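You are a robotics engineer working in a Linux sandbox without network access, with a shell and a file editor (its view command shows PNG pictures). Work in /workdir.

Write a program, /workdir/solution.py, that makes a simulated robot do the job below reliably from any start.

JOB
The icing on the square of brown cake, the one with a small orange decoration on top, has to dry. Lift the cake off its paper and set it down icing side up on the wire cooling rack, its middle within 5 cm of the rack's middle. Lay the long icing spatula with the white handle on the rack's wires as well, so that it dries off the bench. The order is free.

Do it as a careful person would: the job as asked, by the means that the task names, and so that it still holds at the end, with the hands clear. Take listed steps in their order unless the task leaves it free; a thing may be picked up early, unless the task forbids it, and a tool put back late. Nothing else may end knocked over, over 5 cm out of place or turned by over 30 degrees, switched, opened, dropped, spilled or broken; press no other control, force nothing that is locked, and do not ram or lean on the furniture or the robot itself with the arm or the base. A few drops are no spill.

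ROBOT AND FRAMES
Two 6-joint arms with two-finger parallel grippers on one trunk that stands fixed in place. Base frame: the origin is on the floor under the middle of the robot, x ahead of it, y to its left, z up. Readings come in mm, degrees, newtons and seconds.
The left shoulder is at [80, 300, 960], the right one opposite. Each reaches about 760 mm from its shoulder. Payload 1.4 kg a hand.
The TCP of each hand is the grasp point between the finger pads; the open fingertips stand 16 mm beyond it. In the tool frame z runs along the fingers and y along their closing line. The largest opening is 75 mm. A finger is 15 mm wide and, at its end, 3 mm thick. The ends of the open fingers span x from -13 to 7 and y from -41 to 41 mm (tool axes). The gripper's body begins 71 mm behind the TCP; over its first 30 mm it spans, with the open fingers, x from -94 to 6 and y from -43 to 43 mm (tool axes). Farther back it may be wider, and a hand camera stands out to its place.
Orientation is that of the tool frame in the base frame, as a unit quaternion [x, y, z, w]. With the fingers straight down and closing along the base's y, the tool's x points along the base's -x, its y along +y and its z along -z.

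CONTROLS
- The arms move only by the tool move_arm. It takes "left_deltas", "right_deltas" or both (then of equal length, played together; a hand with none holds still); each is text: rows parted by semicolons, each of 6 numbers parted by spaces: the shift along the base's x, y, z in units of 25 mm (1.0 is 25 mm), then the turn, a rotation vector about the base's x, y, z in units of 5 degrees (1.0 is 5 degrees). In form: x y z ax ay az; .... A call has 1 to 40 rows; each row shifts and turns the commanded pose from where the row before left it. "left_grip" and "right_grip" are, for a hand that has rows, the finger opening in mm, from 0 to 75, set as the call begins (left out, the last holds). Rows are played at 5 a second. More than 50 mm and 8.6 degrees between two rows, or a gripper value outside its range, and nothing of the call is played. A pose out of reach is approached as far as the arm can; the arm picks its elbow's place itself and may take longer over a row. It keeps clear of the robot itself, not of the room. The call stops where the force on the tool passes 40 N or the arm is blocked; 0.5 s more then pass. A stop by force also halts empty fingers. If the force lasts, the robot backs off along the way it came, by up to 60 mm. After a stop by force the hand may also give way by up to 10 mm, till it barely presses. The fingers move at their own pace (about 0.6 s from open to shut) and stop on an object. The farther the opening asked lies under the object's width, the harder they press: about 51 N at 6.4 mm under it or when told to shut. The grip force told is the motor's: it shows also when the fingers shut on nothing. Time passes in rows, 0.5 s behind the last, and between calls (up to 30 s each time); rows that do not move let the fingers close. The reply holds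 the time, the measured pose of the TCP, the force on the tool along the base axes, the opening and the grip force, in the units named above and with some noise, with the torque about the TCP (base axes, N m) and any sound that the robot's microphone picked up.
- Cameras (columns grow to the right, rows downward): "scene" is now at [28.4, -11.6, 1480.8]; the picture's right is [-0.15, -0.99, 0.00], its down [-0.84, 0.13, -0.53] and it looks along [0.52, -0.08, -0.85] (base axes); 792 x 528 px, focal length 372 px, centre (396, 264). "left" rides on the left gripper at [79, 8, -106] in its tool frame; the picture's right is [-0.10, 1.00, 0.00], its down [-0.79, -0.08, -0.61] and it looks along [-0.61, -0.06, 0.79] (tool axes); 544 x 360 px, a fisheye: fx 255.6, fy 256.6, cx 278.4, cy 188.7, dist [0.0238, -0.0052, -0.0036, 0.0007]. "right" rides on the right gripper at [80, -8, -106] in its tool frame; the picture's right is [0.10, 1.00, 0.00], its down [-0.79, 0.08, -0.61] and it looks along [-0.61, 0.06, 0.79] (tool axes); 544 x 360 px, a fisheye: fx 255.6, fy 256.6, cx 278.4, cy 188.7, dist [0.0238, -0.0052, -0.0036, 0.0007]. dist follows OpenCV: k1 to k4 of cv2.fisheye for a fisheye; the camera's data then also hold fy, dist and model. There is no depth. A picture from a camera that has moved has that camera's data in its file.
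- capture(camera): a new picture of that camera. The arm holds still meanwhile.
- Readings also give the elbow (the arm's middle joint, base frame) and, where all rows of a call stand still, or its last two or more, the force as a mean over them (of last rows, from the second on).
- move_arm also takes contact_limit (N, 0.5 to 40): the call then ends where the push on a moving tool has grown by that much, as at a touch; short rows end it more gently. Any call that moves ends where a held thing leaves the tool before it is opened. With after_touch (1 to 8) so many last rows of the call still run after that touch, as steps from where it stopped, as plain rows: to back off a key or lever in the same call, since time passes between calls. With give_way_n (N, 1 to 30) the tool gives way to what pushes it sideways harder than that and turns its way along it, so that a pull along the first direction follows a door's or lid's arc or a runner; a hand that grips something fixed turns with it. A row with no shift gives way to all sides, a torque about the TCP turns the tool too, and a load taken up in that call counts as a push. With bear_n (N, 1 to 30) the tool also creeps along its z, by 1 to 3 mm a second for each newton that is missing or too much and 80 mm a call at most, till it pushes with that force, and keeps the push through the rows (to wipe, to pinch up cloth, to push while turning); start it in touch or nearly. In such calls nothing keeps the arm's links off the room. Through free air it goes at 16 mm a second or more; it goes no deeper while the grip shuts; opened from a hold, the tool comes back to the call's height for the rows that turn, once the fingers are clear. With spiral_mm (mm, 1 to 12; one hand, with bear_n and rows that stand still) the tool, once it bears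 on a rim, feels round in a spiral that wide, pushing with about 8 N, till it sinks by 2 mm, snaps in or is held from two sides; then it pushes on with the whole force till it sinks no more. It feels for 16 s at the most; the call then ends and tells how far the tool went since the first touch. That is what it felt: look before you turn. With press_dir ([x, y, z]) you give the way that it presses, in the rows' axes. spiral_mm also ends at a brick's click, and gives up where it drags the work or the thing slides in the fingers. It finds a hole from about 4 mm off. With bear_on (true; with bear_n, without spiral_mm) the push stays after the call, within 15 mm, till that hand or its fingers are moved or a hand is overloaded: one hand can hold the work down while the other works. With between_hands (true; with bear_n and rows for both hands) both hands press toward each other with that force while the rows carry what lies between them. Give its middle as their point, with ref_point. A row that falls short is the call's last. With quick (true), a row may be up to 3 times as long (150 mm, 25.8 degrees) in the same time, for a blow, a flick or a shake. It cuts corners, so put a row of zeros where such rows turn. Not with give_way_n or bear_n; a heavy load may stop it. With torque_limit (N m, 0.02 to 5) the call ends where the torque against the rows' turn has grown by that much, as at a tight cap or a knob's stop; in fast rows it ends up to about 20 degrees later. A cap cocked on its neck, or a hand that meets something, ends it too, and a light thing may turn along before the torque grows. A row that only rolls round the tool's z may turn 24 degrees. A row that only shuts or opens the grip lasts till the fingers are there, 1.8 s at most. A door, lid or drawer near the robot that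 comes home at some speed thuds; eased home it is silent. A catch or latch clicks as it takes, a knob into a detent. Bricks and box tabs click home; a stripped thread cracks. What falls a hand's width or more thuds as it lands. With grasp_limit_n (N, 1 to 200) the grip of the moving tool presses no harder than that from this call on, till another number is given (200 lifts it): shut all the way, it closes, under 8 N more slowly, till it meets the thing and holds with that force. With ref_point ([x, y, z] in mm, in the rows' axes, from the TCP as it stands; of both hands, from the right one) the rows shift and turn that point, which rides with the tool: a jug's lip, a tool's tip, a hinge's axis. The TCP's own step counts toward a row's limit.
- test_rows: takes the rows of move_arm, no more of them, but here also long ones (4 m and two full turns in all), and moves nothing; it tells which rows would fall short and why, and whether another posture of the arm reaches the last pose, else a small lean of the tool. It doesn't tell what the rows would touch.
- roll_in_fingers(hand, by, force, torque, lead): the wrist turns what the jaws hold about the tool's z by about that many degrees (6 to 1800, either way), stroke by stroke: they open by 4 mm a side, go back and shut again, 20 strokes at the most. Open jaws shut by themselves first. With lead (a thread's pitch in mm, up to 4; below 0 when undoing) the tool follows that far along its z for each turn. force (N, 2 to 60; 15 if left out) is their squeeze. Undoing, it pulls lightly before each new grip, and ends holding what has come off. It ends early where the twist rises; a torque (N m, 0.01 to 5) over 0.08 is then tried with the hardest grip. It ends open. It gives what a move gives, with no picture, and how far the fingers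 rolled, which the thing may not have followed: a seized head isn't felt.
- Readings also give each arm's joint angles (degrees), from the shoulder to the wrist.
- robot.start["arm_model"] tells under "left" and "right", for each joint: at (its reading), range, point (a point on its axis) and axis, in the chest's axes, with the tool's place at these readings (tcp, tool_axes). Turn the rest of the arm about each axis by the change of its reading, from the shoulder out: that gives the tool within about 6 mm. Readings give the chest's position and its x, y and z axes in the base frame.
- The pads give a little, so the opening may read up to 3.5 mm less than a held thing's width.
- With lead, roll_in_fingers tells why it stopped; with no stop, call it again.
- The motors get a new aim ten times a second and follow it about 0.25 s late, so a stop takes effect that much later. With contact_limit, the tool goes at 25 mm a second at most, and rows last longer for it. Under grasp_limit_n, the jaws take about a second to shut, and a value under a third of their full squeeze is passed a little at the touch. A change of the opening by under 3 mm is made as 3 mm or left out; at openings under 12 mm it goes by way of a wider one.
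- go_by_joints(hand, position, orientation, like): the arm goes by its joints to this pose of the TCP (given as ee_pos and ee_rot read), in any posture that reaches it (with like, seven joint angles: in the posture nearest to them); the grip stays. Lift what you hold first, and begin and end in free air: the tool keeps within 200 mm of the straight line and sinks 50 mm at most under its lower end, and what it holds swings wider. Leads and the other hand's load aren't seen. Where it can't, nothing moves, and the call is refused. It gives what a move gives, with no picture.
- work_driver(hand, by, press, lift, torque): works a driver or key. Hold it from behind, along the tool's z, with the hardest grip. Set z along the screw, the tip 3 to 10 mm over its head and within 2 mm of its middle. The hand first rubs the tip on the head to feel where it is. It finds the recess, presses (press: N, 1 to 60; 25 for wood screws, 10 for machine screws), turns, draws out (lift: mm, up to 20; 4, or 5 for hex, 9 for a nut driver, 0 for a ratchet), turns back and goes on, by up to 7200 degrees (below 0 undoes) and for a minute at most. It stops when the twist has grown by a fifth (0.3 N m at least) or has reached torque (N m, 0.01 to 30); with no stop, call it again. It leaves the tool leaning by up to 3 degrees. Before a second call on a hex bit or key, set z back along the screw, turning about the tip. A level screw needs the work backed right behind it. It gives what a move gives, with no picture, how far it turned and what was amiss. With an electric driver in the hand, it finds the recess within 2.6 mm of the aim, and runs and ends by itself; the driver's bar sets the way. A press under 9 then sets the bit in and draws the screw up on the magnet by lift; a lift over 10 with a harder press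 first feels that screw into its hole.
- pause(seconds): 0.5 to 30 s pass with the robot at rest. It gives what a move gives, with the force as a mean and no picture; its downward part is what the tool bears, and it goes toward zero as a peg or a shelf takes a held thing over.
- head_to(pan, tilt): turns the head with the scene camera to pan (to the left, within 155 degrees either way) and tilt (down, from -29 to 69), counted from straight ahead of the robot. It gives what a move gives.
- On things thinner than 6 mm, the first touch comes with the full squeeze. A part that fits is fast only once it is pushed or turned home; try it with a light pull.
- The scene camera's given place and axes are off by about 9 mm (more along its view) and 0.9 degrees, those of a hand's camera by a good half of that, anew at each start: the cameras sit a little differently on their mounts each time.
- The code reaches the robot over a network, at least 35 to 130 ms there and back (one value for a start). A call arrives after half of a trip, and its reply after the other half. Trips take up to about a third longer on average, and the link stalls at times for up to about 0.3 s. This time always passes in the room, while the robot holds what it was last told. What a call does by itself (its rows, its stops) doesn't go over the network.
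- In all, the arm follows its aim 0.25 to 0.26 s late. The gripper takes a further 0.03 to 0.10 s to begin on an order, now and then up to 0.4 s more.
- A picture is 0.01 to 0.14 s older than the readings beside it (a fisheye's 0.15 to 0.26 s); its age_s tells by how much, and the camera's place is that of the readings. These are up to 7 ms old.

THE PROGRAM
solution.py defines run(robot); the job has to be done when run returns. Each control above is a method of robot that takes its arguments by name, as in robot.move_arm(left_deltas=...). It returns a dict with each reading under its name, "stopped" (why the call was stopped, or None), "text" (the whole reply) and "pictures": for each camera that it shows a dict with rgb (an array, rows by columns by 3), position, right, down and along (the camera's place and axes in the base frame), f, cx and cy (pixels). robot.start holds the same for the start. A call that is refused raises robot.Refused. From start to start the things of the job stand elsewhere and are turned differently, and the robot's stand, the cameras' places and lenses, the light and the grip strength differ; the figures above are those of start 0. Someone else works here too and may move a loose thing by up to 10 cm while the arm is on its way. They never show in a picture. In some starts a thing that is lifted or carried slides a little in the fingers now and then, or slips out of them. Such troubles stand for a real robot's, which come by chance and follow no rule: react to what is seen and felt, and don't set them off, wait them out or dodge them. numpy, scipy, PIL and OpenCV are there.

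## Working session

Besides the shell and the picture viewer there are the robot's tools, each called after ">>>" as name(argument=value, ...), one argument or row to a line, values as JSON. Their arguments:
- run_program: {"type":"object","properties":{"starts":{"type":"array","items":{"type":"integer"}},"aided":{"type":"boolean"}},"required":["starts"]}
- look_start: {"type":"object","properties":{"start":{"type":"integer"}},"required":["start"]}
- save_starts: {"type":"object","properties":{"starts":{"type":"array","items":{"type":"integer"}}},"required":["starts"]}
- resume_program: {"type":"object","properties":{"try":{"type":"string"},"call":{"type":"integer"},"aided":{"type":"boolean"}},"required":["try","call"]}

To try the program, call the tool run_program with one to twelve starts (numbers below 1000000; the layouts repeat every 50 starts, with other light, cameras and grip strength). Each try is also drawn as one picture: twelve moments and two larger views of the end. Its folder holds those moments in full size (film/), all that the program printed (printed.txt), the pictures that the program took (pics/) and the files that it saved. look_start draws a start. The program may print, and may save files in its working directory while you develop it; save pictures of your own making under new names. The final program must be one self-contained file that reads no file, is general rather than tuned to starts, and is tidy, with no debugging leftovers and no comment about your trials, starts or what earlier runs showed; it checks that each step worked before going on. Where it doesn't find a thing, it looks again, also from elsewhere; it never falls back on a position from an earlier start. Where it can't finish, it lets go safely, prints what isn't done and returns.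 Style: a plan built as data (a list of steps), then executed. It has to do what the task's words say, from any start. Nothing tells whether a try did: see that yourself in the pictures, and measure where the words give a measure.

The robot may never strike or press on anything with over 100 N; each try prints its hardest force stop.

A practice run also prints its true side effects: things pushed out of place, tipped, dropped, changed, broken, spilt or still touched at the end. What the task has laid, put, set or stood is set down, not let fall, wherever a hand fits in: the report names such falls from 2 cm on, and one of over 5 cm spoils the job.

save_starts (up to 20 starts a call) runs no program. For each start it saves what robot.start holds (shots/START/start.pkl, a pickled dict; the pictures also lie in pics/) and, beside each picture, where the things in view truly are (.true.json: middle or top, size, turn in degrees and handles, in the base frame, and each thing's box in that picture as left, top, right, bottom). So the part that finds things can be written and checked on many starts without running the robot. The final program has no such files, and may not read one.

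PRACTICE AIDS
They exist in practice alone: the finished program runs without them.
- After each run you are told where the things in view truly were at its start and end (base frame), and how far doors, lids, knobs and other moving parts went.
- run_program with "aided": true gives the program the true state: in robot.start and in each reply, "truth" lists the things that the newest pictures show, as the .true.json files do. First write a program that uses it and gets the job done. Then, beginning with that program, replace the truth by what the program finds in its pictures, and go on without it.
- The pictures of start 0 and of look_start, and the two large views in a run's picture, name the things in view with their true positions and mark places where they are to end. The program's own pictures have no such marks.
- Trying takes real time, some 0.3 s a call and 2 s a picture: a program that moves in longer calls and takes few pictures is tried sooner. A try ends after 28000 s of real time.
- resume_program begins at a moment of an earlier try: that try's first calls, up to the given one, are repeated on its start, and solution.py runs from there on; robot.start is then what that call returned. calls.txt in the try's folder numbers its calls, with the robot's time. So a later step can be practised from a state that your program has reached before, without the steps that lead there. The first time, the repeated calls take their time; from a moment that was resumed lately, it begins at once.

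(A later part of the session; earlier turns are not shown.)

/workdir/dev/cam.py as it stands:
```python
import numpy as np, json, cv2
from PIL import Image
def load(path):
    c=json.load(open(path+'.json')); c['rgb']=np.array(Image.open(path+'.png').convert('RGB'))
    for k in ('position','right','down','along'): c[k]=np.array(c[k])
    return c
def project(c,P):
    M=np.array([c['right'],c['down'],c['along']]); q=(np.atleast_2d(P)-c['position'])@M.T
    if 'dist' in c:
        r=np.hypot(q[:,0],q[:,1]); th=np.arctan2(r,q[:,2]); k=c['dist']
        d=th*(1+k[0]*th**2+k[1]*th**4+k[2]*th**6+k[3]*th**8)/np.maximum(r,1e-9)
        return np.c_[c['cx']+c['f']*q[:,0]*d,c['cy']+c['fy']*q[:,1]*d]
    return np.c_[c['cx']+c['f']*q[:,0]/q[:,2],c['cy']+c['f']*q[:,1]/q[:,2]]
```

```bash
cd /workdir; cat > dev/p_arm.py <<'E'
# ---------------------------------------------------------------- geometry

UP = np.array([0.0, 0.0, 1.0])


def heading(yaw):
    """Level unit vector at a yaw in degrees."""
    return np.array([np.cos(np.radians(yaw)), np.sin(np.radians(yaw)), 0.0])


def bearing(vector):
    return np.degrees(np.arctan2(vector[1], vector[0]))


def wrap(angle, period=360.0):
    return (angle + period / 2) % period - period / 2


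def turn(rotvec):
    """Rotation matrix of a rotation vector in degrees."""
    return cv2.Rodrigues(np.radians(np.asarray(rotvec, float)))[0]


def turn_between(start, end):
    """Rotation vector in degrees that takes one orientation to another."""
    return Rotation.from_matrix(end @ start.T).as_rotvec(degrees=True)


def tool_axes(yaw, pitch):
    """Fingers lean by pitch from straight down toward yaw and close on a level line."""
    return turn([0, 0, yaw]) @ turn([0, -pitch, 0]) @ np.diag([-1.0, 1.0, -1.0])


def at_height(point, z):
    return np.array([point[0], point[1], z], float)


class Failed(Exception):
    """A step did not have the result that it should."""


# -------------------------------------------------------------------- arms

class Arm:
    """One arm: its kinematics, and straight moves that make up for joint friction."""

    JOINTS = [0, 1, 3, 4, 5, 6]
    STRAIGHTEST_ELBOW = 26.0
    FRICTION_LAG = np.array([0.28, 0.7, 0.55, 0.6, 0.55, 0.3])

    def __init__(self, robot, side):
        self.robot, self.side = robot, side
        model = robot.start["arm_model"][side]
        chest = np.array(robot.start["chest position"])
        self.zero = np.array(model["at"])[self.JOINTS]
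        self.points = np.array(model["point"])[self.JOINTS] + chest
        self.axes = np.array(model["axis"])[self.JOINTS]
        self.tcp = np.array(model["tcp"]) + chest
        self.tool = Rotation.from_matrix(np.array(model["tool_axes"]).T).as_matrix()
        self.low, self.high = np.array(model["range"])[self.JOINTS].T + [[2.0], [-2.0]]
        self.low[2] = self.STRAIGHTEST_ELBOW
        self.lag = {1: self.FRICTION_LAG.copy(), -1: -self.FRICTION_LAG}
        self.read(robot.start)
        self.aim = self.zero.copy()

    def read(self, reply):
        self.pos = np.array(reply[self.side + "_ee_pos"])
        self.rot = Rotation.from_quat(reply[self.side + "_ee_rot"]).as_matrix()
        self.joints = np.array(reply[self.side + "_joint angles"])[self.JOINTS]
        self.force = np.array(reply[self.side + "_force"])
        self.width = reply[self.side + "_grip_width"]

    def forward(self, joints):
        """TCP position, orientation and Jacobian (turns weighted as a 300 mm lever)."""
        rot, shift, points, axes = np.eye(3), np.zeros(3), [], []
        for point, axis, angle in zip(self.points, self.axes, joints - self.zero):
            points.append(rot @ point + shift)
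            axes.append(rot @ axis)
            step = turn(axis * angle)
            shift = shift + rot @ (point - step @ point)
            rot = rot @ step
        pos, axes = rot @ self.tcp + shift, np.array(axes)
        return pos, rot @ self.tool, np.vstack([np.cross(axes, pos - points).T, 300 * axes.T])

    def inverse(self, pos, rot, seed=None):
        """Joint angles nearest to a pose, and by how much (mm) they miss it."""
        joints = (self.joints if seed is None else seed).copy()
        for _ in range(40):
            here, axes, jacobian = self.forward(joints)
            error = np.r_[pos - here, 300 * np.radians(turn_between(axes, rot))]
            if np.linalg.norm(error) < 0.1:
                break
            step = np.degrees(jacobian.T @ np.linalg.solve(jacobian @ jacobian.T + 30 * np.eye(6), error))
            moved = np.clip(joints + step * min(1.0, 20 / np.abs(step).max()), self.low, self.high)
            if np.abs(moved - joints).max() < 0.005:
                break
            joints = moved
        return joints, np.linalg.norm(error)

    def move(self, pos, rot, step=25.0, learn=True, **options):
        """Go along a straight line, `step` mm to a row."""
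        shift, swing = pos - self.pos, turn_between(self.rot, rot)
        count = int(np.ceil(max(1, np.linalg.norm(shift) / step, 5 * np.linalg.norm(swing) / step)))
        path = [self.inverse(self.pos, self.rot)[0]]
        for part in np.arange(1, count + 1) / count:
            path.append(self.inverse(self.pos + part * shift, turn(part * swing) @ self.rot, path[-1])[0])
        return self.follow(path, learn, **options)

    def follow(self, path, learn=True, grip=None, still=1, **options):
        """Play a joint path, each joint's aim leading it by that joint's friction lag."""
        lead, aims = self.aim - path[0], [self.aim]
        for before, after in zip(path, path[1:]):
            change = after - before
            wanted = np.where(change > 0, self.lag[1], self.lag[-1])
            lead = lead + (wanted - lead) * np.clip(np.abs(change) / (0.15 * self.FRICTION_LAG), 0, 1) ** 2
            aims.append(after + lead)
        poses = [self.forward(aim) for aim in aims]
        rows = [np.r_[(b[0] - a[0]) / 25, turn_between(a[1], b[1]) / 5] for a, b in zip(poses, poses[1:])]
        rows += [np.zeros(6)] * still
        if grip is not None:
            options[self.side + "_grip"] = grip
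        for first in range(0, len(rows), 40):
            text = "; ".join(" ".join(f"{v:.4f}" for v in row) for row in rows[first:first + 40])
            reply = self.robot.move_arm(**{self.side + "_deltas": text}, **options)
            self.read(reply)
        self.aim = aims[-1]
        if learn:
            seen = self.aim - self.inverse(self.pos, self.rot)[0]
            for sense in (1, -1):
                moving = sense * change > 0.15 * self.FRICTION_LAG
                self.lag[sense][moving] += 0.8 * (seen - self.lag[sense])[moving]
        self.change = change
        return reply
E
cat > dev/head.py <<'E'
import cv2, pickle
import numpy as np
from scipy.spatial.transform import Rotation
np.set_printoptions(precision=2, suppress=True, linewidth=200)
E
cat > dev/x_collect.py <<'E'
def thing(r,name):
    return [t for t in r['truth'] if t['name']==name and 'centre' in t][0]
def mv(a,p,R,step=25,tag='',**k):
    p=np.array(p,float)
    r=a.move(p,R,step,**k)
    print(tag,a.side[0],r['time'],p.round(0),'err',(a.pos-p).round(1),turn_between(R,a.rot).round(1),'dq',a.change,'lag',a.aim-a.inverse(a.pos,a.rot)[0],r['stopped'] or '')
    return r
def settle(a,p,R,step=15,tol=1.5):
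    mv(a,p,R,step)
    for i in range(4):
        if np.linalg.norm(a.pos-p)<tol: break
        mv(a,p,R,4,tag='  fix')
LOG=[]
def cap(robot,a,tag):
    r=robot.capture(camera=a.side if a else 'scene')
    p=r['pictures'][a.side if a else 'scene']
    LOG.append(dict(tag=tag,pic=p,pos=a.pos if a else None,rot=a.rot if a else None,truth=r.get('truth')))
    return r
def run(robot):
    L=Arm(robot,'left'); Rr=Arm(robot,'right')
    for a,s in ((L,1),(Rr,-1)):
        mv(a,at_height(a.pos,1030),tool_axes(0,5))
        mv(a,[240,s*460,1050],tool_axes(s*35,15))
    robot.head_to(pan=0,tilt=46)
    r=cap(robot,None,'scene')
    c=np.array(thing(r,'pumpkin cake')['centre']); sp=thing(r,'icing spatula')
    yaw=10.5; u=heading(yaw); R=tool_axes(yaw,58)
    mv(L,[450,300,1060],tool_axes(0,40))
    for d,z,pitch in ((130,1050,45),(150,1000,58),(100,965,58),(68,940,58)):
        settle(L,at_height(c-d*u,z),tool_axes(yaw,pitch))
        cap(robot,L,f'cake{d}')
    mv(L,at_height(c-150*u,1000),R,10)
    mv(L,[450,300,1060],tool_axes(0,40))
    u=heading(sp['yaw']); g=np.array(sp['centre'])-70*u
    mv(Rr,[400,-300,1060],tool_axes(0,30))
    for d,z in ((50,1020),(15,960)):
        settle(Rr,at_height(g-d*u,z),tool_axes(sp['yaw'],40))
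        cap(robot,Rr,f'spat{d}')
    pickle.dump(dict(log=LOG,start=robot.start),open('log.pkl','wb'))
E
cat dev/head.py dev/p_arm.py dev/x_collect.py > solution.py
```

```text
(no output)
```

>>> run_program(
  starts=[1,2,5,6],
  aided=true,
)

```text
start 1: the program crashed; ended at 14 s after 8 calls; force stops 0; side effects: none; picture: runs/005_start1/film.png
truly, at the start (base frame, mm): pumpkin cake middle [773.0, 303.0, 925.0]; cooling rack top [605.0, -112.0, 918.0], turned -168.0 degrees; icing spatula middle [657.0, -327.0, 915.0], turned -2.0 degrees; cooling rack middle [605.0, -112.0, 909.0], turned -168.0 degrees; flour sack middle [455.0, 490.0, 553.0], turned -90.0 degrees; cinnamon roll middle [502.0, 689.0, 929.0]
truly, at the end (base frame, mm): pumpkin cake middle [773.0, 303.0, 925.0]; cooling rack top [605.0, -112.0, 918.0], turned -168.0 degrees; icing spatula middle [657.0, -327.0, 915.0], turned -2.0 degrees; paper square middle [782.0, 321.0, 901.0], its own corners [[734.0, 408.0, 900.0], [690.0, 289.0, 900.0], [837.0, 228.0, 900.0], [840.0, 368.0, 905.0]], 100% lying open; cinnamon roll middle [502.0, 689.0, 929.0]
 l 2.0 [ 306.  300. 1030.] err [-1.7 -1.3 -0.8] [0.3 0.2 0. ] dq [ 0.03  0.06 -5.72  4.86  0.06  0.05] lag [-0.21 -0.   -0.98  0.61  0.16 -0.17] 
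 l 4.5 [ 240.  460. 1050.] err [0.9 2.1 0.6] [ 0.  -0.5 -0. ] dq [-5.38  0.45 -0.91 -0.71 -0.75 -0.86] lag [ 0.19  0.6  -0.71 -0.29 -0.09  0.1 ] 
 r 6.5 [ 303. -302. 1030.] err [-2.   0.6  1.9] [ 0.2 -0.2  0.1] dq [-0.04 -0.06 -5.61  4.74 -0.07 -0.04] lag [-0.28 -0.21 -0.58  0.3  -0.31 -0.19] 
 r 8.9 [ 240. -460. 1050.] err [ 0.9 -0.7 -3. ] [0.  0.1 0.1] dq [-5.18  0.47 -0.84 -0.78 -0.62 -0.66] lag [-0.31  0.59 -1.19  0.06 -0.54 -0.19] 
 l 13.4 [ 450.  300. 1060.] err [ 0.9  1.5 -1.7] [0.1 0.2 0.4] dq [ 2.42  2.14 -1.29 -3.02  0.07 -0.96] lag [ 0.41  0.29 -0.7  -0.3   0.3  -0.12] 
Traceback (most recent call last):
  File "solution.py", line 167, in run
    settle(L,at_height(c-d*u,z),tool_axes(yaw,pitch))
    ~~~~~~^^^^^^^^^^^^^^^^^^^^^^^^^^^^^^^^^^^^^^^^^^^
  File "solution.py", line 146, in settle
    mv(a,p,R,step)
    ~~^^^^^^^^^^^^
  File "solution.py", line 142, in mv
    r=a.move(p,R,step,**k)
  File "solution.py", line 111, in move
    return self.follow(path, learn, **options)
           ~~~~~~~~~~~^^^^^^^^^^^^^^^^^^^^^^^^
  File "solution.py", line 128, in follow
    reply = self.robot.move_arm(**{self.side + "_deltas": text}, **options)
Refused: row 14 steps farther than a row can; nothing moved

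start 2: the program ran to its end; ended at 51 s after 29 calls; force stops 0; side effects: none; picture: runs/005_start2/film.png
truly, at the start (base frame, mm): pumpkin cake middle [773.0, 353.0, 925.0]; cooling rack top [608.0, 91.0, 918.0], turned -171.0 degrees; icing spatula middle [511.0, -319.0, 915.0], turned -39.0 degrees; cooling rack middle [608.0, 91.0, 909.0], turned -171.0 degrees; flour sack middle [455.0, 540.0, 553.0], turned -90.0 degrees
truly, at the end (base frame, mm): pumpkin cake middle [773.0, 353.0, 925.0]; cooling rack top [608.0, 91.0, 918.0], turned -171.0 degrees; icing spatula middle [511.0, -319.0, 915.0], turned -39.0 degrees; cooling rack middle [608.0, 91.0, 909.0], turned -171.0 degrees; paper square middle [782.0, 371.0, 901.0], its own corners [[734.0, 458.0, 900.0], [690.0, 339.0, 900.0], [837.0, 278.0, 900.0], [840.0, 418.0, 905.0]], 100% lying open; icing crumb middle [686.0, 551.0, 901.0], turned -10.0 degrees; icing crumb middle [721.0, 572.0, 901.0], turned 0.0 degrees
42  2.09 -1.23 -3.08  0.08 -0.96] lag [ 0.09  0.34 -0.51 -0.54  0.35 -0.43] 
 l 16.6 [ 645.  329. 1050.] err [-13.   -1.5 -34.9] [-0.2  6.2 -0.4] dq [-0.07  8.36 -8.16  6.99  0.48  0.45] lag [-0.12  0.27 -0.47 -0.16  0.59  0.23] 
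  fix l 19.4 [ 645.  329. 1050.] err [-12.8  -0.2 -43.5] [ 0.   7.  -0.1] dq [-0.01 -0.    0.   -0.06  0.02  0.02] lag [-0.15 -0.09 -0.47 -0.42  0.47  0.41] 
  fix l 22.6 [ 645.  329. 1050.] err [-13.    0.2 -36.4] [ 0.   6.2 -0.2] dq [-0.   -0.02  0.    0.02 -0.01  0.02] lag [-0.11  0.08 -0.47  0.14  0.38  0.49] 
  fix l 25.3 [ 645.  329. 1050.] err [-13.4   0.1 -49.5] [-0.1  7.8 -0. ] dq [0.   0.04 0.   0.04 0.   0.03] lag [-0.08 -0.23 -0.6   0.32  0.3   0.31] 
  fix l 28.7 [ 645.  329. 1050.] err [-14.1  -0.  -36.5] [-0.2  6.4 -0. ] dq [ 0.   -0.02  0.    0.05 -0.01  0.01] lag [-0.03 -0.16 -0.47  0.05  0.32  0.28] 
 l 30.9 [ 626.  326. 1000.] err [ 0.7  2.4 -1.1] [0.2 0.1 0.4] dq [ 0.16 -1.84  5.11 -6.04  0.31 -0.2 ] lag [ 0.26 -0.99  0.77 -0.58  0.19 -0.29] 
  fix l 31.9 [ 626.  326. 1000.] err [ 0.1  0.2 -1.3] [-0.2 -0.  -0.2] dq [ 0.14 -0.29  0.22 -0.02 -0.36  0.07] lag [ 0.38 -0.95  0.44 -0.23  0.09  0.23] 
 l 33.7 [675. 335. 965.] err [0.5 0.1 3.8] [ 0.2 -0.4  0.1] dq [-0.16  2.68 -2.88  0.19 -0.07 -0.09] lag [-0.16  0.53 -0.33 -0.02 -0.22 -0.22] 
  fix l 34.6 [675. 335. 965.] err [-0.8  0.8  0.2] [-0.1 -0.   0.1] dq [-0.06  0.24  0.15  0.04 -0.23  0.09] lag [-0.05  0.68  0.2   0.1   0.08  0.16] 
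 l 36.0 [706. 341. 940.] err [ 0.4 -0.2  2.5] [-0.  -0.3  0.2] dq [-0.14  3.32 -3.95  0.63 -0.12 -0.11] lag [-0.14  0.8  -0.26 -0.03 -0.17 -0.42] 
  fix l 37.0 [706. 341. 940.] err [-0.2 -0.  -0.2] [-0.   0.2 -0.1] dq [-0.07  0.16  0.1  -0.   -0.24 -0.18] lag [-0.1   0.67  0.56 -0.45 -0.   -0.29] 
 l 40.0 [ 626.  326. 1000.] err [ 2.1 -0.6  2.4] [ 0.1 -0.5 -0.2] dq [ 0.16 -1.85  1.5   0.34  0.15  0.1 ] lag [ 0.3  -1.04  0.79  0.32  0.35  0.37] 
 l 42.3 [ 450.  300. 1060.] err [-0.9  1.2  1.2] [ 0.1 -0.1 -0.1] dq [ 0.15 -2.55 -0.19  5.05 -0.89 -0.71] lag [ 0.47 -0.76 -0.33  0.17  0.01 -0.04] 
 r 45.1 [ 400. -300. 1060.] err [-0.2  0.2 -0.4] [-0.1 -0.  -0.5] dq [ 3.03  2.   -1.68 -1.76  0.17 -0.58] lag [ 0.11  0.41 -0.56 -0.33  0.12 -0.52] 
 r 48.7 [ 418. -243. 1020.] err [-0.7 -0.5  0.7] [0.2 0.4 0.2] dq [ 1.19  1.16 -0.57  0.94  2.05  3.98] lag [ 0.38  0.4  -0.23  0.17  0.7   0.67] 
 r 50.5 [ 445. -266.  960.] err [-0.4  0.  -0.3] [-0.1  0.3  0.3] dq [-0.91  1.14  1.59 -3.28 -0.33 -0.93] lag [-0.13  0.36  0.58 -0.47 -0.22 -0.11]

start 5: the program ran to its end; ended at 51 s after 40 calls; force stops 0; side effects: none; picture: runs/005_start5/film.png
truly, at the start (base frame, mm): pumpkin cake middle [723.0, 353.0, 925.0]; cooling rack top [614.0, 43.0, 918.0], turned 0.0 degrees; icing spatula middle [576.0, -240.0, 915.0], turned 22.0 degrees; cooling rack middle [614.0, 43.0, 909.0], turned 0.0 degrees
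truly, at the end (base frame, mm): pumpkin cake middle [723.0, 353.0, 925.0]; cooling rack top [614.0, 43.0, 918.0], turned 0.0 degrees; icing spatula middle [576.0, -240.0, 915.0], turned 22.0 degrees; paper square middle [732.0, 371.0, 901.0], its own corners [[684.0, 458.0, 900.0], [640.0, 339.0, 900.0], [787.0, 278.0, 900.0], [790.0, 418.0, 905.0]], 100% lying open; cooling rack middle [614.0, 43.0, 909.0], turned 0.0 degrees; icing crumb middle [636.0, 551.0, 901.0], turned -10.0 degrees
] dq [-0.07 -0.    0.03  0.41  0.02  0.07] lag [-0.22  0.19 -0.18  0.07 -0.14  0.19] 
  fix l 27.3 [625. 335. 965.] err [0.8 0.3 0.9] [ 0.2 -0.2 -0.2] dq [ 0.03 -0.07  0.16  0.18  0.15 -0.04] lag [-0.05 -0.24  0.52  0.14  0.29  0.07] 
 l 28.9 [656. 341. 940.] err [-0.9  1.  -0.9] [0.  0.2 0. ] dq [-0.18  2.83 -2.59 -0.19 -0.14 -0.01] lag [-0.13  0.75 -0.57 -0.49 -0.29  0.03] 
  fix l 29.9 [656. 341. 940.] err [ 1.4 -1.6  0.1] [-0.2 -0.1 -0.1] dq [ 0.1   0.03 -0.1  -0.16  0.03  0.08] lag [ 0.03  0.54 -0.25 -0.43 -0.06  0.03] 
  fix l 30.9 [656. 341. 940.] err [-0.7  0.9 -2.6] [0.4 0.1 0.2] dq [-0.1  -0.21  0.3   0.03  0.15 -0.18] lag [-0.18 -0.77  0.04  0.08 -0.11 -0.05] 
  fix l 31.9 [656. 341. 940.] err [-0.6  0.5 -0.9] [-0.1  0.2  0.2] dq [-0.03 -0.08 -0.45  0.45 -0.39  0.18] lag [-0.16 -0.8  -0.27 -0.13 -0.44 -0.1 ] 
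 l 35.1 [ 576.  326. 1000.] err [2.9 0.6 3.1] [ 0.1 -0.7 -0.2] dq [ 0.18 -1.81  1.08  0.72  0.14  0.08] lag [ 0.16 -0.9   0.52  0.4   0.18  0.22] 
 l 37.1 [ 450.  300. 1060.] err [-0.7 -1.5  0.4] [-0.3  0.1  0. ] dq [ 0.23 -1.63 -2.1   6.82 -1.18 -0.91] lag [-0.02 -0.84 -0.15  0.03 -0.33 -0.39] 
 r 40.0 [ 400. -300. 1060.] err [ 1.   1.1 -0.6] [ 0.1 -0.   0.3] dq [ 2.96  2.05 -1.75 -1.78  0.05 -0.66] lag [ 0.13  0.54 -0.54 -0.14  0.17 -0.07] 
 r 42.4 [ 465. -285. 1020.] err [-1.1  0.2 -1. ] [ 0.1  0.2 -0.1] dq [-0.32  1.05  0.47 -2.17 -2.05 -2.32] lag [-0.12  0.65  0.01 -0.22 -0.46 -0.23] 
  fix r 43.4 [ 465. -285. 1020.] err [ 1.6 -0.2 -0.8] [0.  0.2 0.1] dq [-0.    0.08 -0.23 -0.05 -0.   -0.14] lag [-0.06  0.11 -0.04 -0.43 -0.37 -0.07] 
  fix r 44.4 [ 465. -285. 1020.] err [0.3 0.3 0.1] [ 0.  -0.1  0.2] dq [ 0.05 -0.54  0.5  -0.21  0.1   0.13] lag [ 0.18 -0.51 -0.01 -0.06  0.25  0.33] 
 r 46.3 [ 497. -272.  960.] err [1.4 0.5 2.3] [ 0.1 -0.   0. ] dq [ 0.42  1.78  0.61 -2.46  0.29  0.37] lag [ 0.14  0.44  0.74 -0.59  0.27  0.21] 
  fix r 47.4 [ 497. -272.  960.] err [ 0.4 -1.6 -1. ] [-0.1 -0.  -0.1] dq [-0.04 -0.2   0.74 -0.5   0.05 -0.09] lag [ 0.06 -0.62  0.49 -0.29  0.22  0.04] 
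  fix r 48.4 [ 497. -272.  960.] err [-2.4  0.3 -2. ] [-0.2  0.7 -0.1] dq [ 0.17 -0.1  -0.1   0.2  -0.05  0.14] lag [ 0.02 -0.67 -0.19  0.03 -0.23  0.18] 
  fix r 49.4 [ 497. -272.  960.] err [ 1.3 -0.2  2.3] [ 0.2 -0.3  0.2] dq [-0.13 -0.07 -0.05 -0.57 -0.23 -0.05] lag [ 0.03 -0.67  0.24 -0.48 -0.11  0.12] 
  fix r 50.4 [ 497. -272.  960.] err [ 0.6 -0.2  1.1] [ 0.2 -0.3  0.2] dq [ 0.14 -0.03  0.43 -0.16  0.35  0.1 ] lag [ 0.18 -0.59  0.53 -0.31  0.61  0.29]

start 6: the program ran to its end; ended at 54 s after 35 calls; force stops 0; side effects: none; picture: runs/005_start6/film.png
truly, at the start (base frame, mm): pumpkin cake middle [773.0, 353.0, 925.0]; cooling rack top [666.0, -46.0, 918.0], turned 118.0 degrees; icing spatula middle [570.0, -346.0, 915.0], turned -1.0 degrees; flour sack middle [455.0, 540.0, 553.0], turned -90.0 degrees; cooling rack middle [666.0, -46.0, 909.0], turned 118.0 degrees
truly, at the end (base frame, mm): pumpkin cake middle [773.0, 353.0, 925.0]; cooling rack top [666.0, -46.0, 918.0], turned 118.0 degrees; icing spatula middle [570.0, -346.0, 915.0], turned -1.0 degrees; cooling rack middle [666.0, -46.0, 909.0], turned 118.0 degrees; paper square middle [782.0, 371.0, 901.0], its own corners [[734.0, 458.0, 900.0], [690.0, 339.0, 900.0], [837.0, 278.0, 900.0], [840.0, 418.0, 905.0]], 100% lying open; icing crumb middle [686.0, 551.0, 901.0], turned -10.0 degrees; icing crumb middle [721.0, 572.0, 901.0], turned 0.0 degrees
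4 0.1] dq [ 0.15 -1.73  5.13 -6.12  0.3  -0.19] lag [ 0.21 -1.14  0.93 -0.95  0.2  -0.27] 
  fix l 30.7 [ 626.  326. 1000.] err [-1.1  0.9 -3.1] [0.  0.3 0. ] dq [ 0.04 -0.34  0.12 -0.25  0.    0.02] lag [ 0.28 -0.97  0.43 -0.68  0.24  0.14] 
  fix l 31.7 [ 626.  326. 1000.] err [ 5.5 -0.6 17.4] [ 0.  -1.7 -0.1] dq [ 0.1  -0.04 -0.42  0.12  0.03  0.07] lag [ 0.2  -0.82 -0.49  0.    0.25  0.32] 
  fix l 33.5 [ 626.  326. 1000.] err [1.2 0.3 2.7] [ 0.1 -0.8  0.1] dq [-0.01  0.04  0.49 -0.19  0.    0.  ] lag [0.07 0.32 0.14 0.25 0.07 0.3 ] 
  fix l 34.6 [ 626.  326. 1000.] err [ 2.1 -0.9 -6. ] [-0.3  0.5 -0. ] dq [-0.01  0.13 -0.19  0.48 -0.09 -0.01] lag [ 0.04  0.68 -0.65  0.26 -0.26  0.01] 
 l 36.2 [675. 335. 965.] err [ 1.8 -0.2 -0.7] [-0.1  0.1 -0.3] dq [-0.23  3.1  -3.34  0.1  -0.15 -0.19] lag [-0.07  0.33  0.11 -0.16  0.13 -0.17] 
  fix l 37.2 [675. 335. 965.] err [ 0.9 -1.3 -1.1] [-0.2  0.2 -0.1] dq [ 0.09 -0.54  0.83 -0.41  0.43  0.12] lag [ 0.12 -1.36  0.81 -0.38  0.27  0.18] 
  fix l 38.1 [675. 335. 965.] err [0.8 0.5 1. ] [ 0.1 -0.  -0.1] dq [-0.09 -0.4   0.59 -0.44  0.07 -0.14] lag [-0.05 -1.45  1.17 -0.57  0.29 -0.02] 
 l 39.5 [706. 341. 940.] err [0.9 0.5 0.8] [-0.1 -0.2  0.1] dq [-0.16  3.18 -3.66  0.47 -0.14 -0.04] lag [-0.    0.33  0.19 -0.06  0.06 -0.14] 
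 l 42.5 [ 626.  326. 1000.] err [-3.1  2.  -0.9] [ 0.2 -0.   0.1] dq [ 0.17 -1.85  1.49  0.38  0.14  0.08] lag [ 0.34 -0.74 -0.14  0.52  0.26  0.41] 
 l 44.9 [ 450.  300. 1060.] err [-3.1 -3.3  0.5] [0.1 0.1 0. ] dq [ 0.19 -2.45 -0.36  5.05 -0.9  -0.7 ] lag [-0.37 -0.34 -0.22  0.1  -0.48 -0.53] 
 r 47.4 [ 400. -300. 1060.] err [ 1.7  2.5 -1.6] [-0.4 -0.2 -0.5] dq [ 3.34  2.18 -1.86 -1.94  0.2  -0.64] lag [-0.47  0.21 -0.57  0.24 -0.36 -1.02] 
 r 49.4 [ 450. -344. 1020.] err [-2.9  0.2 -0.7] [-0.4  0.6  0.5] dq [-1.31  0.52  1.69 -3.78 -0.95 -0.8 ] lag [-0.24  0.41  0.5  -0.57 -0.4  -0.23] 
  fix r 50.6 [ 450. -344. 1020.] err [-0.5  0.2 -0.8] [ 0.1  0.2 -0. ] dq [-0.05  0.09 -0.03 -0.35 -0.07  0.3 ] lag [-0.21  0.3   0.28 -0.6  -0.31  0.21] 
 r 52.4 [ 485. -345.  960.] err [-0.1 -2.7 -0.3] [ 0.3 -0.4 -0.1] dq [ 0.12  1.92  0.57 -2.54  0.09  0.07] lag [ 0.23  0.53  0.09 -0.01  0.35  0.35] 
  fix r 53.3 [ 485. -345.  960.] err [-0.8 -1.8 -1.2] [ 0.4  0.1 -0.1] dq [ 0.55  0.15 -0.41  0.56  0.53  0.12] lag [ 0.57  0.45 -0.66  0.33  0.77  0.37] 
  fix r 54.3 [ 485. -345.  960.] err [0.2 0.8 0.3] [-0.1  0.  -0. ] dq [ 0.45 -0.05 -0.15  0.03  0.53  0.05] lag [ 0.29  0.21 -0.55  0.25  0.44  0.28]
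```

```bash
ls /workdir/runs /workdir/runs/*start1
```

```text
/workdir/runs:
003_start0
004_start0
005_start1
005_start2
005_start5
005_start6

/workdir/runs/005_start1:
calls.txt
film
film.png
pics
printed.txt
solution.py
```

```bash
cd /workdir; cat > dev/t3.py <<'E'
from cam import *
import pickle,sys
rows=[]
for s in (2,5,6):
    D=pickle.load(open(f'runs/005_start{s}/log.pkl','rb')); row=[]
    T={}
    for e in D['log']:
        for t in e['truth']: T[t['name']]=t
    for e in D['log']:
        if e['tag'] not in ('cake150','cake68','spat50'): continue
        c=e['pic']; im=cv2.resize(c['rgb'],None,fx=2,fy=2,interpolation=cv2.INTER_CUBIC)
        top=np.array(T['pumpkin cake']['corners']); bot=top.copy(); bot[:,2]=901
        sp=T['icing spatula']; u=np.array([np.cos(np.radians(sp['yaw'])),np.sin(np.radians(sp['yaw'])),0]); v=np.cross([0,0,1],u)
        box=np.array([sp['centre']+a*165*u+b*14.5*v for a,b in((1,1),(1,-1),(-1,-1),(-1,1))]); box[:2,2]=902
        for P in ((top,bot,np.array(T['paper square']['own_corners'])) if 'cake' in e['tag'] else (box,)):
            P=np.concatenate([np.linspace(a,b,10) for a,b in zip(P,np.roll(P,-1,0))])
            cv2.polylines(im,[np.int32(project(c,P)*2+.5)],True,(0,255,0),1)
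        for t in ([7,37.5,16],[-13,37.5,16],[7,-37.5,16],[-13,-37.5,16]):
            u=project(c,e['rot']@t+e['pos'])[0]; cv2.circle(im,tuple(np.int32(u*2+.5)),2,(255,0,0),-1)
        row.append(im[130:530,300:800][::-1,::-1])
    rows.append(np.hstack(row))
Image.fromarray(np.vstack(rows)).save('dev/v.png')
E
python3 dev/t3.py
```

```text
(no output)
```

View /workdir/dev/v.png

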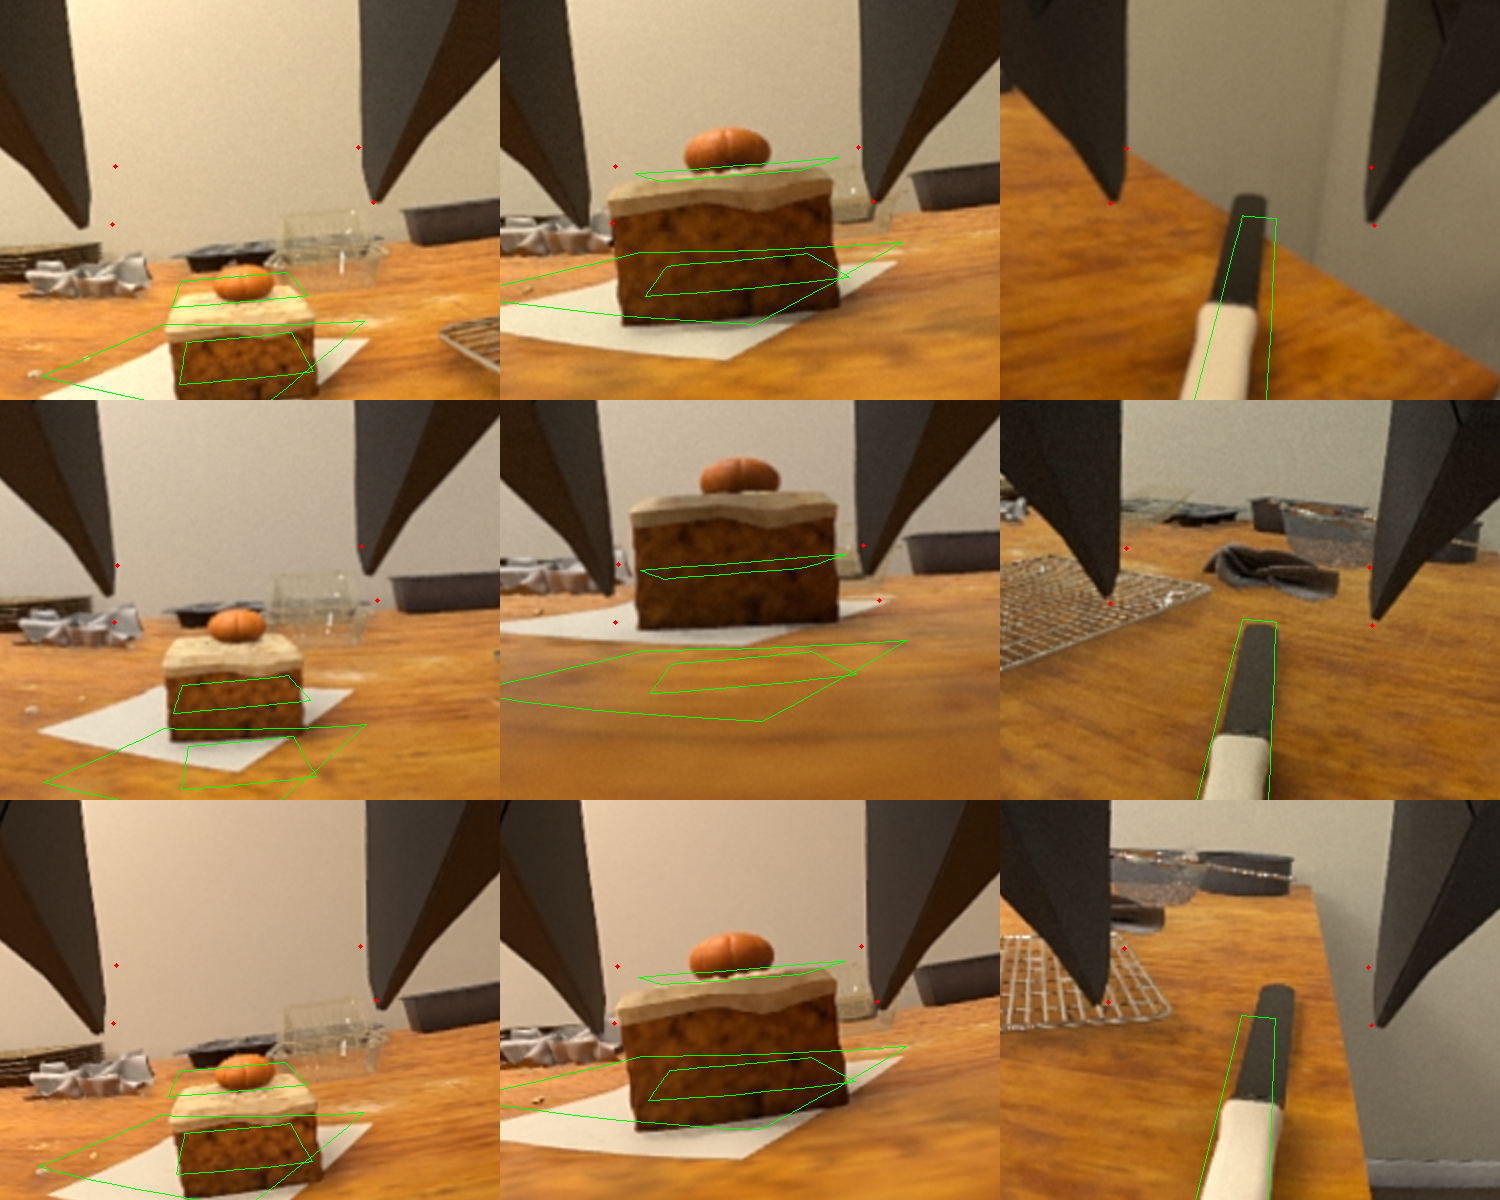

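```bash
cd /workdir; python3 - <<'E'
s=open('dev/p_arm.py').read()
s=s.replace("""                moving = sense * change > 0.15 * self.FRICTION_LAG
                self.lag[sense][moving] += 0.8 * (seen - self.lag[sense])[moving]""","""                moving = sense * change > 0.5 * self.FRICTION_LAG
                self.lag[sense][moving] += 0.3 * (seen - self.lag[sense])[moving]""")
open('dev/p_arm.py','w').write(s)
s=open('dev/x_collect.py').read()
s=s.replace("    print(tag,","    MOVES.append(dict(side=a.side,tag=tag,q0=q0,aim0=aim0,aim=a.aim,q=a.inverse(a.pos,a.rot)[0],qt=a.inverse(p,R)[0],change=a.change,err=a.pos-p))\n    if 0: print(tag,").replace("    r=a.move(","    q0=a.inverse(a.pos,a.rot)[0]; aim0=a.aim\n    r=a.move(").replace("LOG=[]","LOG=[];MOVES=[]")
s=s.replace("((130,1050,45),(150,1000,58),(100,965,58),(68,940,58))","((170,1030,50),(150,1000,58),(100,965,58),(75,948,56))").replace("log=LOG,","log=LOG,moves=MOVES,")
s=s.replace("""    mv(L,[450,300,1060],tool_axes(0,40))
    for d""","""    mv(L,[450,300,1060],tool_axes(0,40),grip=30); cap(robot,L,'f30'); mv(L,L.pos,L.rot,grip=75,still=4); cap(robot,L,'f75')
    for d""").replace("    mv(Rr,[400,-300,1060],tool_axes(0,30))","    mv(Rr,[400,-300,1060],tool_axes(0,30)); cap(robot,Rr,'r75')")
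s=s.replace("truth=r.get('truth'))","truth=r.get('truth'),width=a.width if a else 0)").replace("range(4)","range(2)")
open('dev/x_collect.py','w').write(s)
E
cat dev/head.py dev/p_arm.py dev/x_collect.py > solution.py
```

```text
(no output)
```

>>> run_program(
  starts=[0,1,3,7,8,10,13,15,17,23,26,31],
  aided=true,
)

```text
start 0: the program ran to its end; ended at 47 s after 37 calls; force stops 0; side effects: none; picture: runs/006_start0/film.png
truly, at the start (base frame, mm): pumpkin cake middle [773.0, 303.0, 925.0]; cooling rack top [545.0, -27.0, 918.0], turned 136.0 degrees; icing spatula middle [658.0, -335.0, 915.0], turned -10.0 degrees; cooling rack middle [545.0, -27.0, 909.0], turned 136.0 degrees; flour sack middle [455.0, 490.0, 553.0], turned -90.0 degrees; cinnamon roll middle [502.0, 689.0, 929.0]
truly, at the end (base frame, mm): pumpkin cake middle [773.0, 303.0, 925.0]; cooling rack top [545.0, -27.0, 918.0], turned 136.0 degrees; icing spatula middle [658.0, -335.0, 915.0], turned -10.0 degrees; cooling rack middle [545.0, -27.0, 909.0], turned 136.0 degrees; icing crumb middle [686.0, 501.0, 901.0], turned -10.0 degrees; paper square middle [782.0, 321.0, 901.0], its own corners [[734.0, 408.0, 900.0], [690.0, 289.0, 900.0], [837.0, 228.0, 900.0], [840.0, 368.0, 905.0]], 100% lying open; cinnamon roll middle [502.0, 689.0, 929.0]; crumpled rag middle [984.0, -138.0, 916.0], its own corners [[1027.0, -47.0, 901.0], [951.0, -135.0, 901.0], [926.0, -226.0, 901.0], [1080.0, -168.0, 902.0]], 38% lying open

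start 1: the program ran to its end; ended at 44 s after 32 calls; force stops 0; side effects: none; picture: runs/006_start1/film.png
truly, at the start (base frame, mm): pumpkin cake middle [773.0, 303.0, 925.0]; cooling rack top [605.0, -112.0, 918.0], turned -168.0 degrees; icing spatula middle [657.0, -327.0, 915.0], turned -2.0 degrees; cooling rack middle [605.0, -112.0, 909.0], turned -168.0 degrees; flour sack middle [455.0, 490.0, 553.0], turned -90.0 degrees; cinnamon roll middle [502.0, 689.0, 929.0]
truly, at the end (base frame, mm): pumpkin cake middle [773.0, 303.0, 925.0]; cooling rack top [605.0, -112.0, 918.0], turned -168.0 degrees; icing spatula middle [657.0, -327.0, 915.0], turned -2.0 degrees; cooling rack middle [605.0, -112.0, 909.0], turned -168.0 degrees; icing crumb middle [686.0, 501.0, 901.0], turned -10.0 degrees; paper square middle [782.0, 321.0, 901.0], its own corners [[734.0, 408.0, 900.0], [690.0, 289.0, 900.0], [837.0, 228.0, 900.0], [840.0, 368.0, 905.0]], 100% lying open; icing crumb middle [721.0, 522.0, 901.0], turned 0.0 degrees; cinnamon roll middle [502.0, 689.0, 929.0]

start 3: the program ran to its end; ended at 43 s after 33 calls; force stops 0; side effects: none; picture: runs/006_start3/film.png
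truly, at the start (base frame, mm): pumpkin cake middle [773.0, 303.0, 925.0]; cooling rack top [566.0, 18.0, 918.0], turned 178.0 degrees; icing spatula middle [588.0, -313.0, 915.0], turned -31.0 degrees; cooling rack middle [566.0, 18.0, 909.0], turned 178.0 degrees; flour sack middle [455.0, 490.0, 553.0], turned -90.0 degrees; cinnamon roll middle [502.0, 689.0, 929.0]
truly, at the end (base frame, mm): pumpkin cake middle [773.0, 303.0, 925.0]; cooling rack top [566.0, 18.0, 918.0], turned 178.0 degrees; icing spatula middle [588.0, -313.0, 915.0], turned -31.0 degrees; cooling rack middle [566.0, 18.0, 909.0], turned 178.0 degrees; icing crumb middle [686.0, 501.0, 901.0], turned -10.0 degrees; paper square middle [782.0, 321.0, 901.0], its own corners [[734.0, 408.0, 900.0], [690.0, 289.0, 900.0], [837.0, 228.0, 900.0], [840.0, 368.0, 905.0]], 100% lying open; icing crumb middle [721.0, 522.0, 901.0], turned 0.0 degrees; cinnamon roll middle [502.0, 689.0, 929.0]

start 7: the program crashed; ended at 35 s after 30 calls; force stops 0; side effects: none; picture: runs/006_start7/film.png
truly, at the start (base frame, mm): pumpkin cake middle [723.0, 353.0, 925.0]; cooling rack top [621.0, 52.0, 918.0], turned 19.0 degrees; icing spatula middle [675.0, -257.0, 915.0], turned -38.0 degrees; cooling rack middle [621.0, 52.0, 909.0], turned 19.0 degrees
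truly, at the end (base frame, mm): pumpkin cake middle [723.0, 353.0, 925.0]; cooling rack top [621.0, 52.0, 918.0], turned 19.0 degrees; icing spatula middle [675.0, -257.0, 915.0], turned -38.0 degrees; paper square middle [732.0, 371.0, 901.0], its own corners [[684.0, 458.0, 900.0], [640.0, 339.0, 900.0], [787.0, 278.0, 900.0], [790.0, 418.0, 905.0]], 100% lying open; cooling rack middle [621.0, 52.0, 909.0], turned 19.0 degrees; icing crumb middle [636.0, 551.0, 901.0], turned -10.0 degrees; icing crumb middle [671.0, 572.0, 901.0], turned 0.0 degrees
Traceback (most recent call last):
  File "solution.py", line 176, in run
    settle(Rr,at_height(g-d*u,z),tool_axes(sp['yaw'],40))
    ~~~~~~^^^^^^^^^^^^^^^^^^^^^^^^^^^^^^^^^^^^^^^^^^^^^^^
  File "solution.py", line 148, in settle
    mv(a,p,R,step)
    ~~^^^^^^^^^^^^
  File "solution.py", line 143, in mv
    r=a.move(p,R,step,**k)
  File "solution.py", line 111, in move
    return self.follow(path, learn, **options)
           ~~~~~~~~~~~^^^^^^^^^^^^^^^^^^^^^^^^
  File "solution.py", line 128, in follow
    reply = self.robot.move_arm(**{self.side + "_deltas": text}, **options)
Refused: row 15 steps farther than a row can; nothing moved

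start 8: the program ran to its end; ended at 40 s after 31 calls; force stops 0; side effects: none; picture: runs/006_start8/film.png
truly, at the start (base frame, mm): pumpkin cake middle [773.0, 403.0, 925.0]; cooling rack top [621.0, 49.0, 918.0], turned 110.0 degrees; icing spatula middle [552.0, -288.0, 915.0], turned -20.0 degrees; cooling rack middle [621.0, 49.0, 909.0], turned 110.0 degrees
truly, at the end (base frame, mm): pumpkin cake middle [773.0, 403.0, 925.0]; cooling rack top [621.0, 49.0, 918.0], turned 110.0 degrees; icing spatula middle [552.0, -288.0, 915.0], turned -20.0 degrees; cooling rack middle [621.0, 49.0, 909.0], turned 110.0 degrees; paper square middle [782.0, 421.0, 901.0], its own corners [[734.0, 508.0, 900.0], [690.0, 389.0, 900.0], [837.0, 328.0, 900.0], [840.0, 468.0, 905.0]], 100% lying open; icing crumb middle [686.0, 601.0, 901.0], turned -10.0 degrees

start 10: the program ran to its end; ended at 44 s after 32 calls; force stops 0; side effects: none; picture: runs/006_start10/film.png
truly, at the start (base frame, mm): pumpkin cake middle [773.0, 303.0, 925.0]; cooling rack top [650.0, -12.0, 918.0], turned 15.0 degrees; icing spatula middle [523.0, -325.0, 915.0], turned 2.0 degrees; flour sack middle [455.0, 490.0, 553.0], turned -90.0 degrees; cooling rack middle [650.0, -12.0, 909.0], turned 15.0 degrees; icing crumb middle [686.0, 501.0, 901.0], turned -10.0 degrees; cinnamon roll middle [502.0, 689.0, 929.0]
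truly, at the end (base frame, mm): pumpkin cake middle [773.0, 303.0, 925.0]; cooling rack top [650.0, -12.0, 918.0], turned 15.0 degrees; icing spatula middle [523.0, -325.0, 915.0], turned 2.0 degrees; icing crumb middle [686.0, 501.0, 901.0], turned -10.0 degrees; paper square middle [782.0, 321.0, 901.0], its own corners [[734.0, 408.0, 900.0], [690.0, 289.0, 900.0], [837.0, 228.0, 900.0], [840.0, 368.0, 905.0]], 100% lying open; cooling rack middle [650.0, -12.0, 909.0], turned 15.0 degrees; icing crumb middle [721.0, 522.0, 901.0], turned 0.0 degrees; cinnamon roll middle [502.0, 689.0, 929.0]

start 13: the program ran to its end; ended at 41 s after 30 calls; force stops 0; side effects: none; picture: runs/006_start13/film.png
truly, at the start (base frame, mm): pumpkin cake middle [773.0, 253.0, 925.0]; cooling rack top [528.0, -100.0, 918.0], turned -178.0 degrees; icing spatula middle [608.0, -339.0, 915.0], turned 5.0 degrees; cooling rack middle [528.0, -100.0, 909.0], turned -178.0 degrees; flour sack middle [455.0, 440.0, 553.0], turned -90.0 degrees; cinnamon roll middle [502.0, 639.0, 929.0]
truly, at the end (base frame, mm): pumpkin cake middle [773.0, 253.0, 925.0]; cooling rack top [528.0, -100.0, 918.0], turned -178.0 degrees; icing spatula middle [608.0, -339.0, 915.0], turned 5.0 degrees; cooling rack middle [528.0, -100.0, 909.0], turned -178.0 degrees; icing crumb middle [686.0, 451.0, 901.0], turned -10.0 degrees; icing crumb middle [721.0, 472.0, 901.0], turned 0.0 degrees; cinnamon roll middle [502.0, 639.0, 929.0]; paper square middle [782.0, 271.0, 901.0], its own corners [[734.0, 358.0, 900.0], [690.0, 239.0, 900.0], [837.0, 178.0, 900.0], [840.0, 318.0, 905.0]], 100% lying open; cinnamon roll middle [665.0, 654.0, 931.0]

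start 15: the program ran to its end; ended at 43 s after 33 calls; force stops 0; side effects: none; picture: runs/006_start15/film.png
truly, at the start (base frame, mm): pumpkin cake middle [773.0, 203.0, 925.0]; cooling rack top [663.0, -167.0, 918.0], turned 165.0 degrees; icing spatula middle [570.0, -402.0, 915.0], turned -3.0 degrees; cinnamon roll middle [502.0, 589.0, 929.0]; flour sack middle [455.0, 390.0, 553.0], turned -90.0 degrees; cooling rack middle [663.0, -167.0, 909.0], turned 165.0 degrees
truly, at the end (base frame, mm): pumpkin cake middle [773.0, 203.0, 925.0]; cooling rack top [663.0, -167.0, 918.0], turned 165.0 degrees; icing spatula middle [570.0, -402.0, 915.0], turned -3.0 degrees; cooling rack middle [663.0, -167.0, 909.0], turned 165.0 degrees; icing crumb middle [686.0, 401.0, 901.0], turned -10.0 degrees; cinnamon roll middle [502.0, 589.0, 929.0]; icing crumb middle [721.0, 422.0, 901.0], turned 0.0 degrees; paper square middle [782.0, 221.0, 901.0], its own corners [[734.0, 308.0, 900.0], [690.0, 189.0, 900.0], [837.0, 128.0, 900.0], [840.0, 268.0, 905.0]], 100% lying open; cinnamon roll middle [665.0, 604.0, 931.0]

start 17: the program ran to its end; ended at 35 s after 28 calls; force stops 0; side effects: none; picture: runs/006_start17/film.png
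truly, at the start (base frame, mm): pumpkin cake middle [723.0, 353.0, 925.0]; cooling rack top [605.0, 2.0, 918.0], turned -68.0 degrees; icing spatula middle [586.0, -312.0, 915.0], turned 18.0 degrees; flour sack middle [405.0, 540.0, 553.0], turned -90.0 degrees; cinnamon roll middle [452.0, 739.0, 929.0]; paper square middle [732.0, 371.0, 901.0], its own corners [[684.0, 458.0, 900.0], [640.0, 339.0, 900.0], [787.0, 278.0, 900.0], [790.0, 418.0, 905.0]], 100% lying open
truly, at the end (base frame, mm): pumpkin cake middle [723.0, 353.0, 925.0]; cooling rack top [605.0, 2.0, 918.0], turned -68.0 degrees; icing spatula middle [586.0, -312.0, 915.0], turned 18.0 degrees; paper square middle [732.0, 371.0, 901.0], its own corners [[684.0, 458.0, 900.0], [640.0, 339.0, 900.0], [787.0, 278.0, 900.0], [790.0, 418.0, 905.0]], 100% lying open; icing crumb middle [636.0, 551.0, 901.0], turned -10.0 degrees; cooling rack middle [605.0, 2.0, 909.0], turned -68.0 degrees; icing crumb middle [671.0, 572.0, 901.0], turned 0.0 degrees

start 23: the program ran to its end; ended at 40 s after 31 calls; force stops 0; side effects: none; picture: runs/006_start23/film.png
truly, at the start (base frame, mm): pumpkin cake middle [773.0, 303.0, 925.0]; cooling rack top [527.0, 30.0, 918.0], turned 0.0 degrees; icing spatula middle [504.0, -208.0, 915.0], turned 16.0 degrees; cooling rack middle [527.0, 30.0, 909.0], turned 0.0 degrees; flour sack middle [455.0, 490.0, 553.0], turned -90.0 degrees; cinnamon roll middle [502.0, 689.0, 929.0]
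truly, at the end (base frame, mm): pumpkin cake middle [773.0, 303.0, 925.0]; cooling rack top [527.0, 30.0, 918.0], turned 0.0 degrees; icing spatula middle [504.0, -208.0, 915.0], turned 16.0 degrees; cooling rack middle [527.0, 30.0, 909.0], turned 0.0 degrees; icing crumb middle [686.0, 501.0, 901.0], turned -10.0 degrees; paper square middle [782.0, 321.0, 901.0], its own corners [[734.0, 408.0, 900.0], [690.0, 289.0, 900.0], [837.0, 228.0, 900.0], [840.0, 368.0, 905.0]], 100% lying open; cinnamon roll middle [502.0, 689.0, 929.0]

start 26: the program ran to its end; ended at 43 s after 34 calls; force stops 0; side effects: none; picture: runs/006_start26/film.png
truly, at the start (base frame, mm): pumpkin cake middle [723.0, 353.0, 925.0]; cooling rack top [542.0, 57.0, 918.0], turned -27.0 degrees; icing spatula middle [456.0, -288.0, 915.0], turned -23.0 degrees; cooling rack middle [542.0, 57.0, 909.0], turned -27.0 degrees
truly, at the end (base frame, mm): pumpkin cake middle [723.0, 353.0, 925.0]; cooling rack top [542.0, 57.0, 918.0], turned -27.0 degrees; icing spatula middle [456.0, -288.0, 915.0], turned -23.0 degrees; cooling rack middle [542.0, 57.0, 909.0], turned -27.0 degrees; paper square middle [732.0, 371.0, 901.0], its own corners [[684.0, 458.0, 900.0], [640.0, 339.0, 900.0], [787.0, 278.0, 900.0], [790.0, 418.0, 905.0]], 100% lying open; icing crumb middle [636.0, 551.0, 901.0], turned -10.0 degrees; icing crumb middle [671.0, 572.0, 901.0], turned 0.0 degrees

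start 31: the program ran to its end; ended at 41 s after 31 calls; force stops 0; side effects: none; picture: runs/006_start31/film.png
truly, at the start (base frame, mm): pumpkin cake middle [773.0, 403.0, 925.0]; cooling rack top [667.0, 81.0, 918.0], turned -114.0 degrees; icing spatula middle [583.0, -228.0, 915.0], turned -8.0 degrees; cooling rack middle [667.0, 81.0, 909.0], turned -114.0 degrees
truly, at the end (base frame, mm): pumpkin cake middle [773.0, 403.0, 925.0]; cooling rack top [667.0, 81.0, 918.0], turned -114.0 degrees; icing spatula middle [583.0, -228.0, 915.0], turned -8.0 degrees; cooling rack middle [667.0, 81.0, 909.0], turned -114.0 degrees; paper square middle [782.0, 421.0, 901.0], its own corners [[734.0, 508.0, 900.0], [690.0, 389.0, 900.0], [837.0, 328.0, 900.0], [840.0, 468.0, 905.0]], 100% lying open; icing crumb middle [686.0, 601.0, 901.0], turned -10.0 degrees
```

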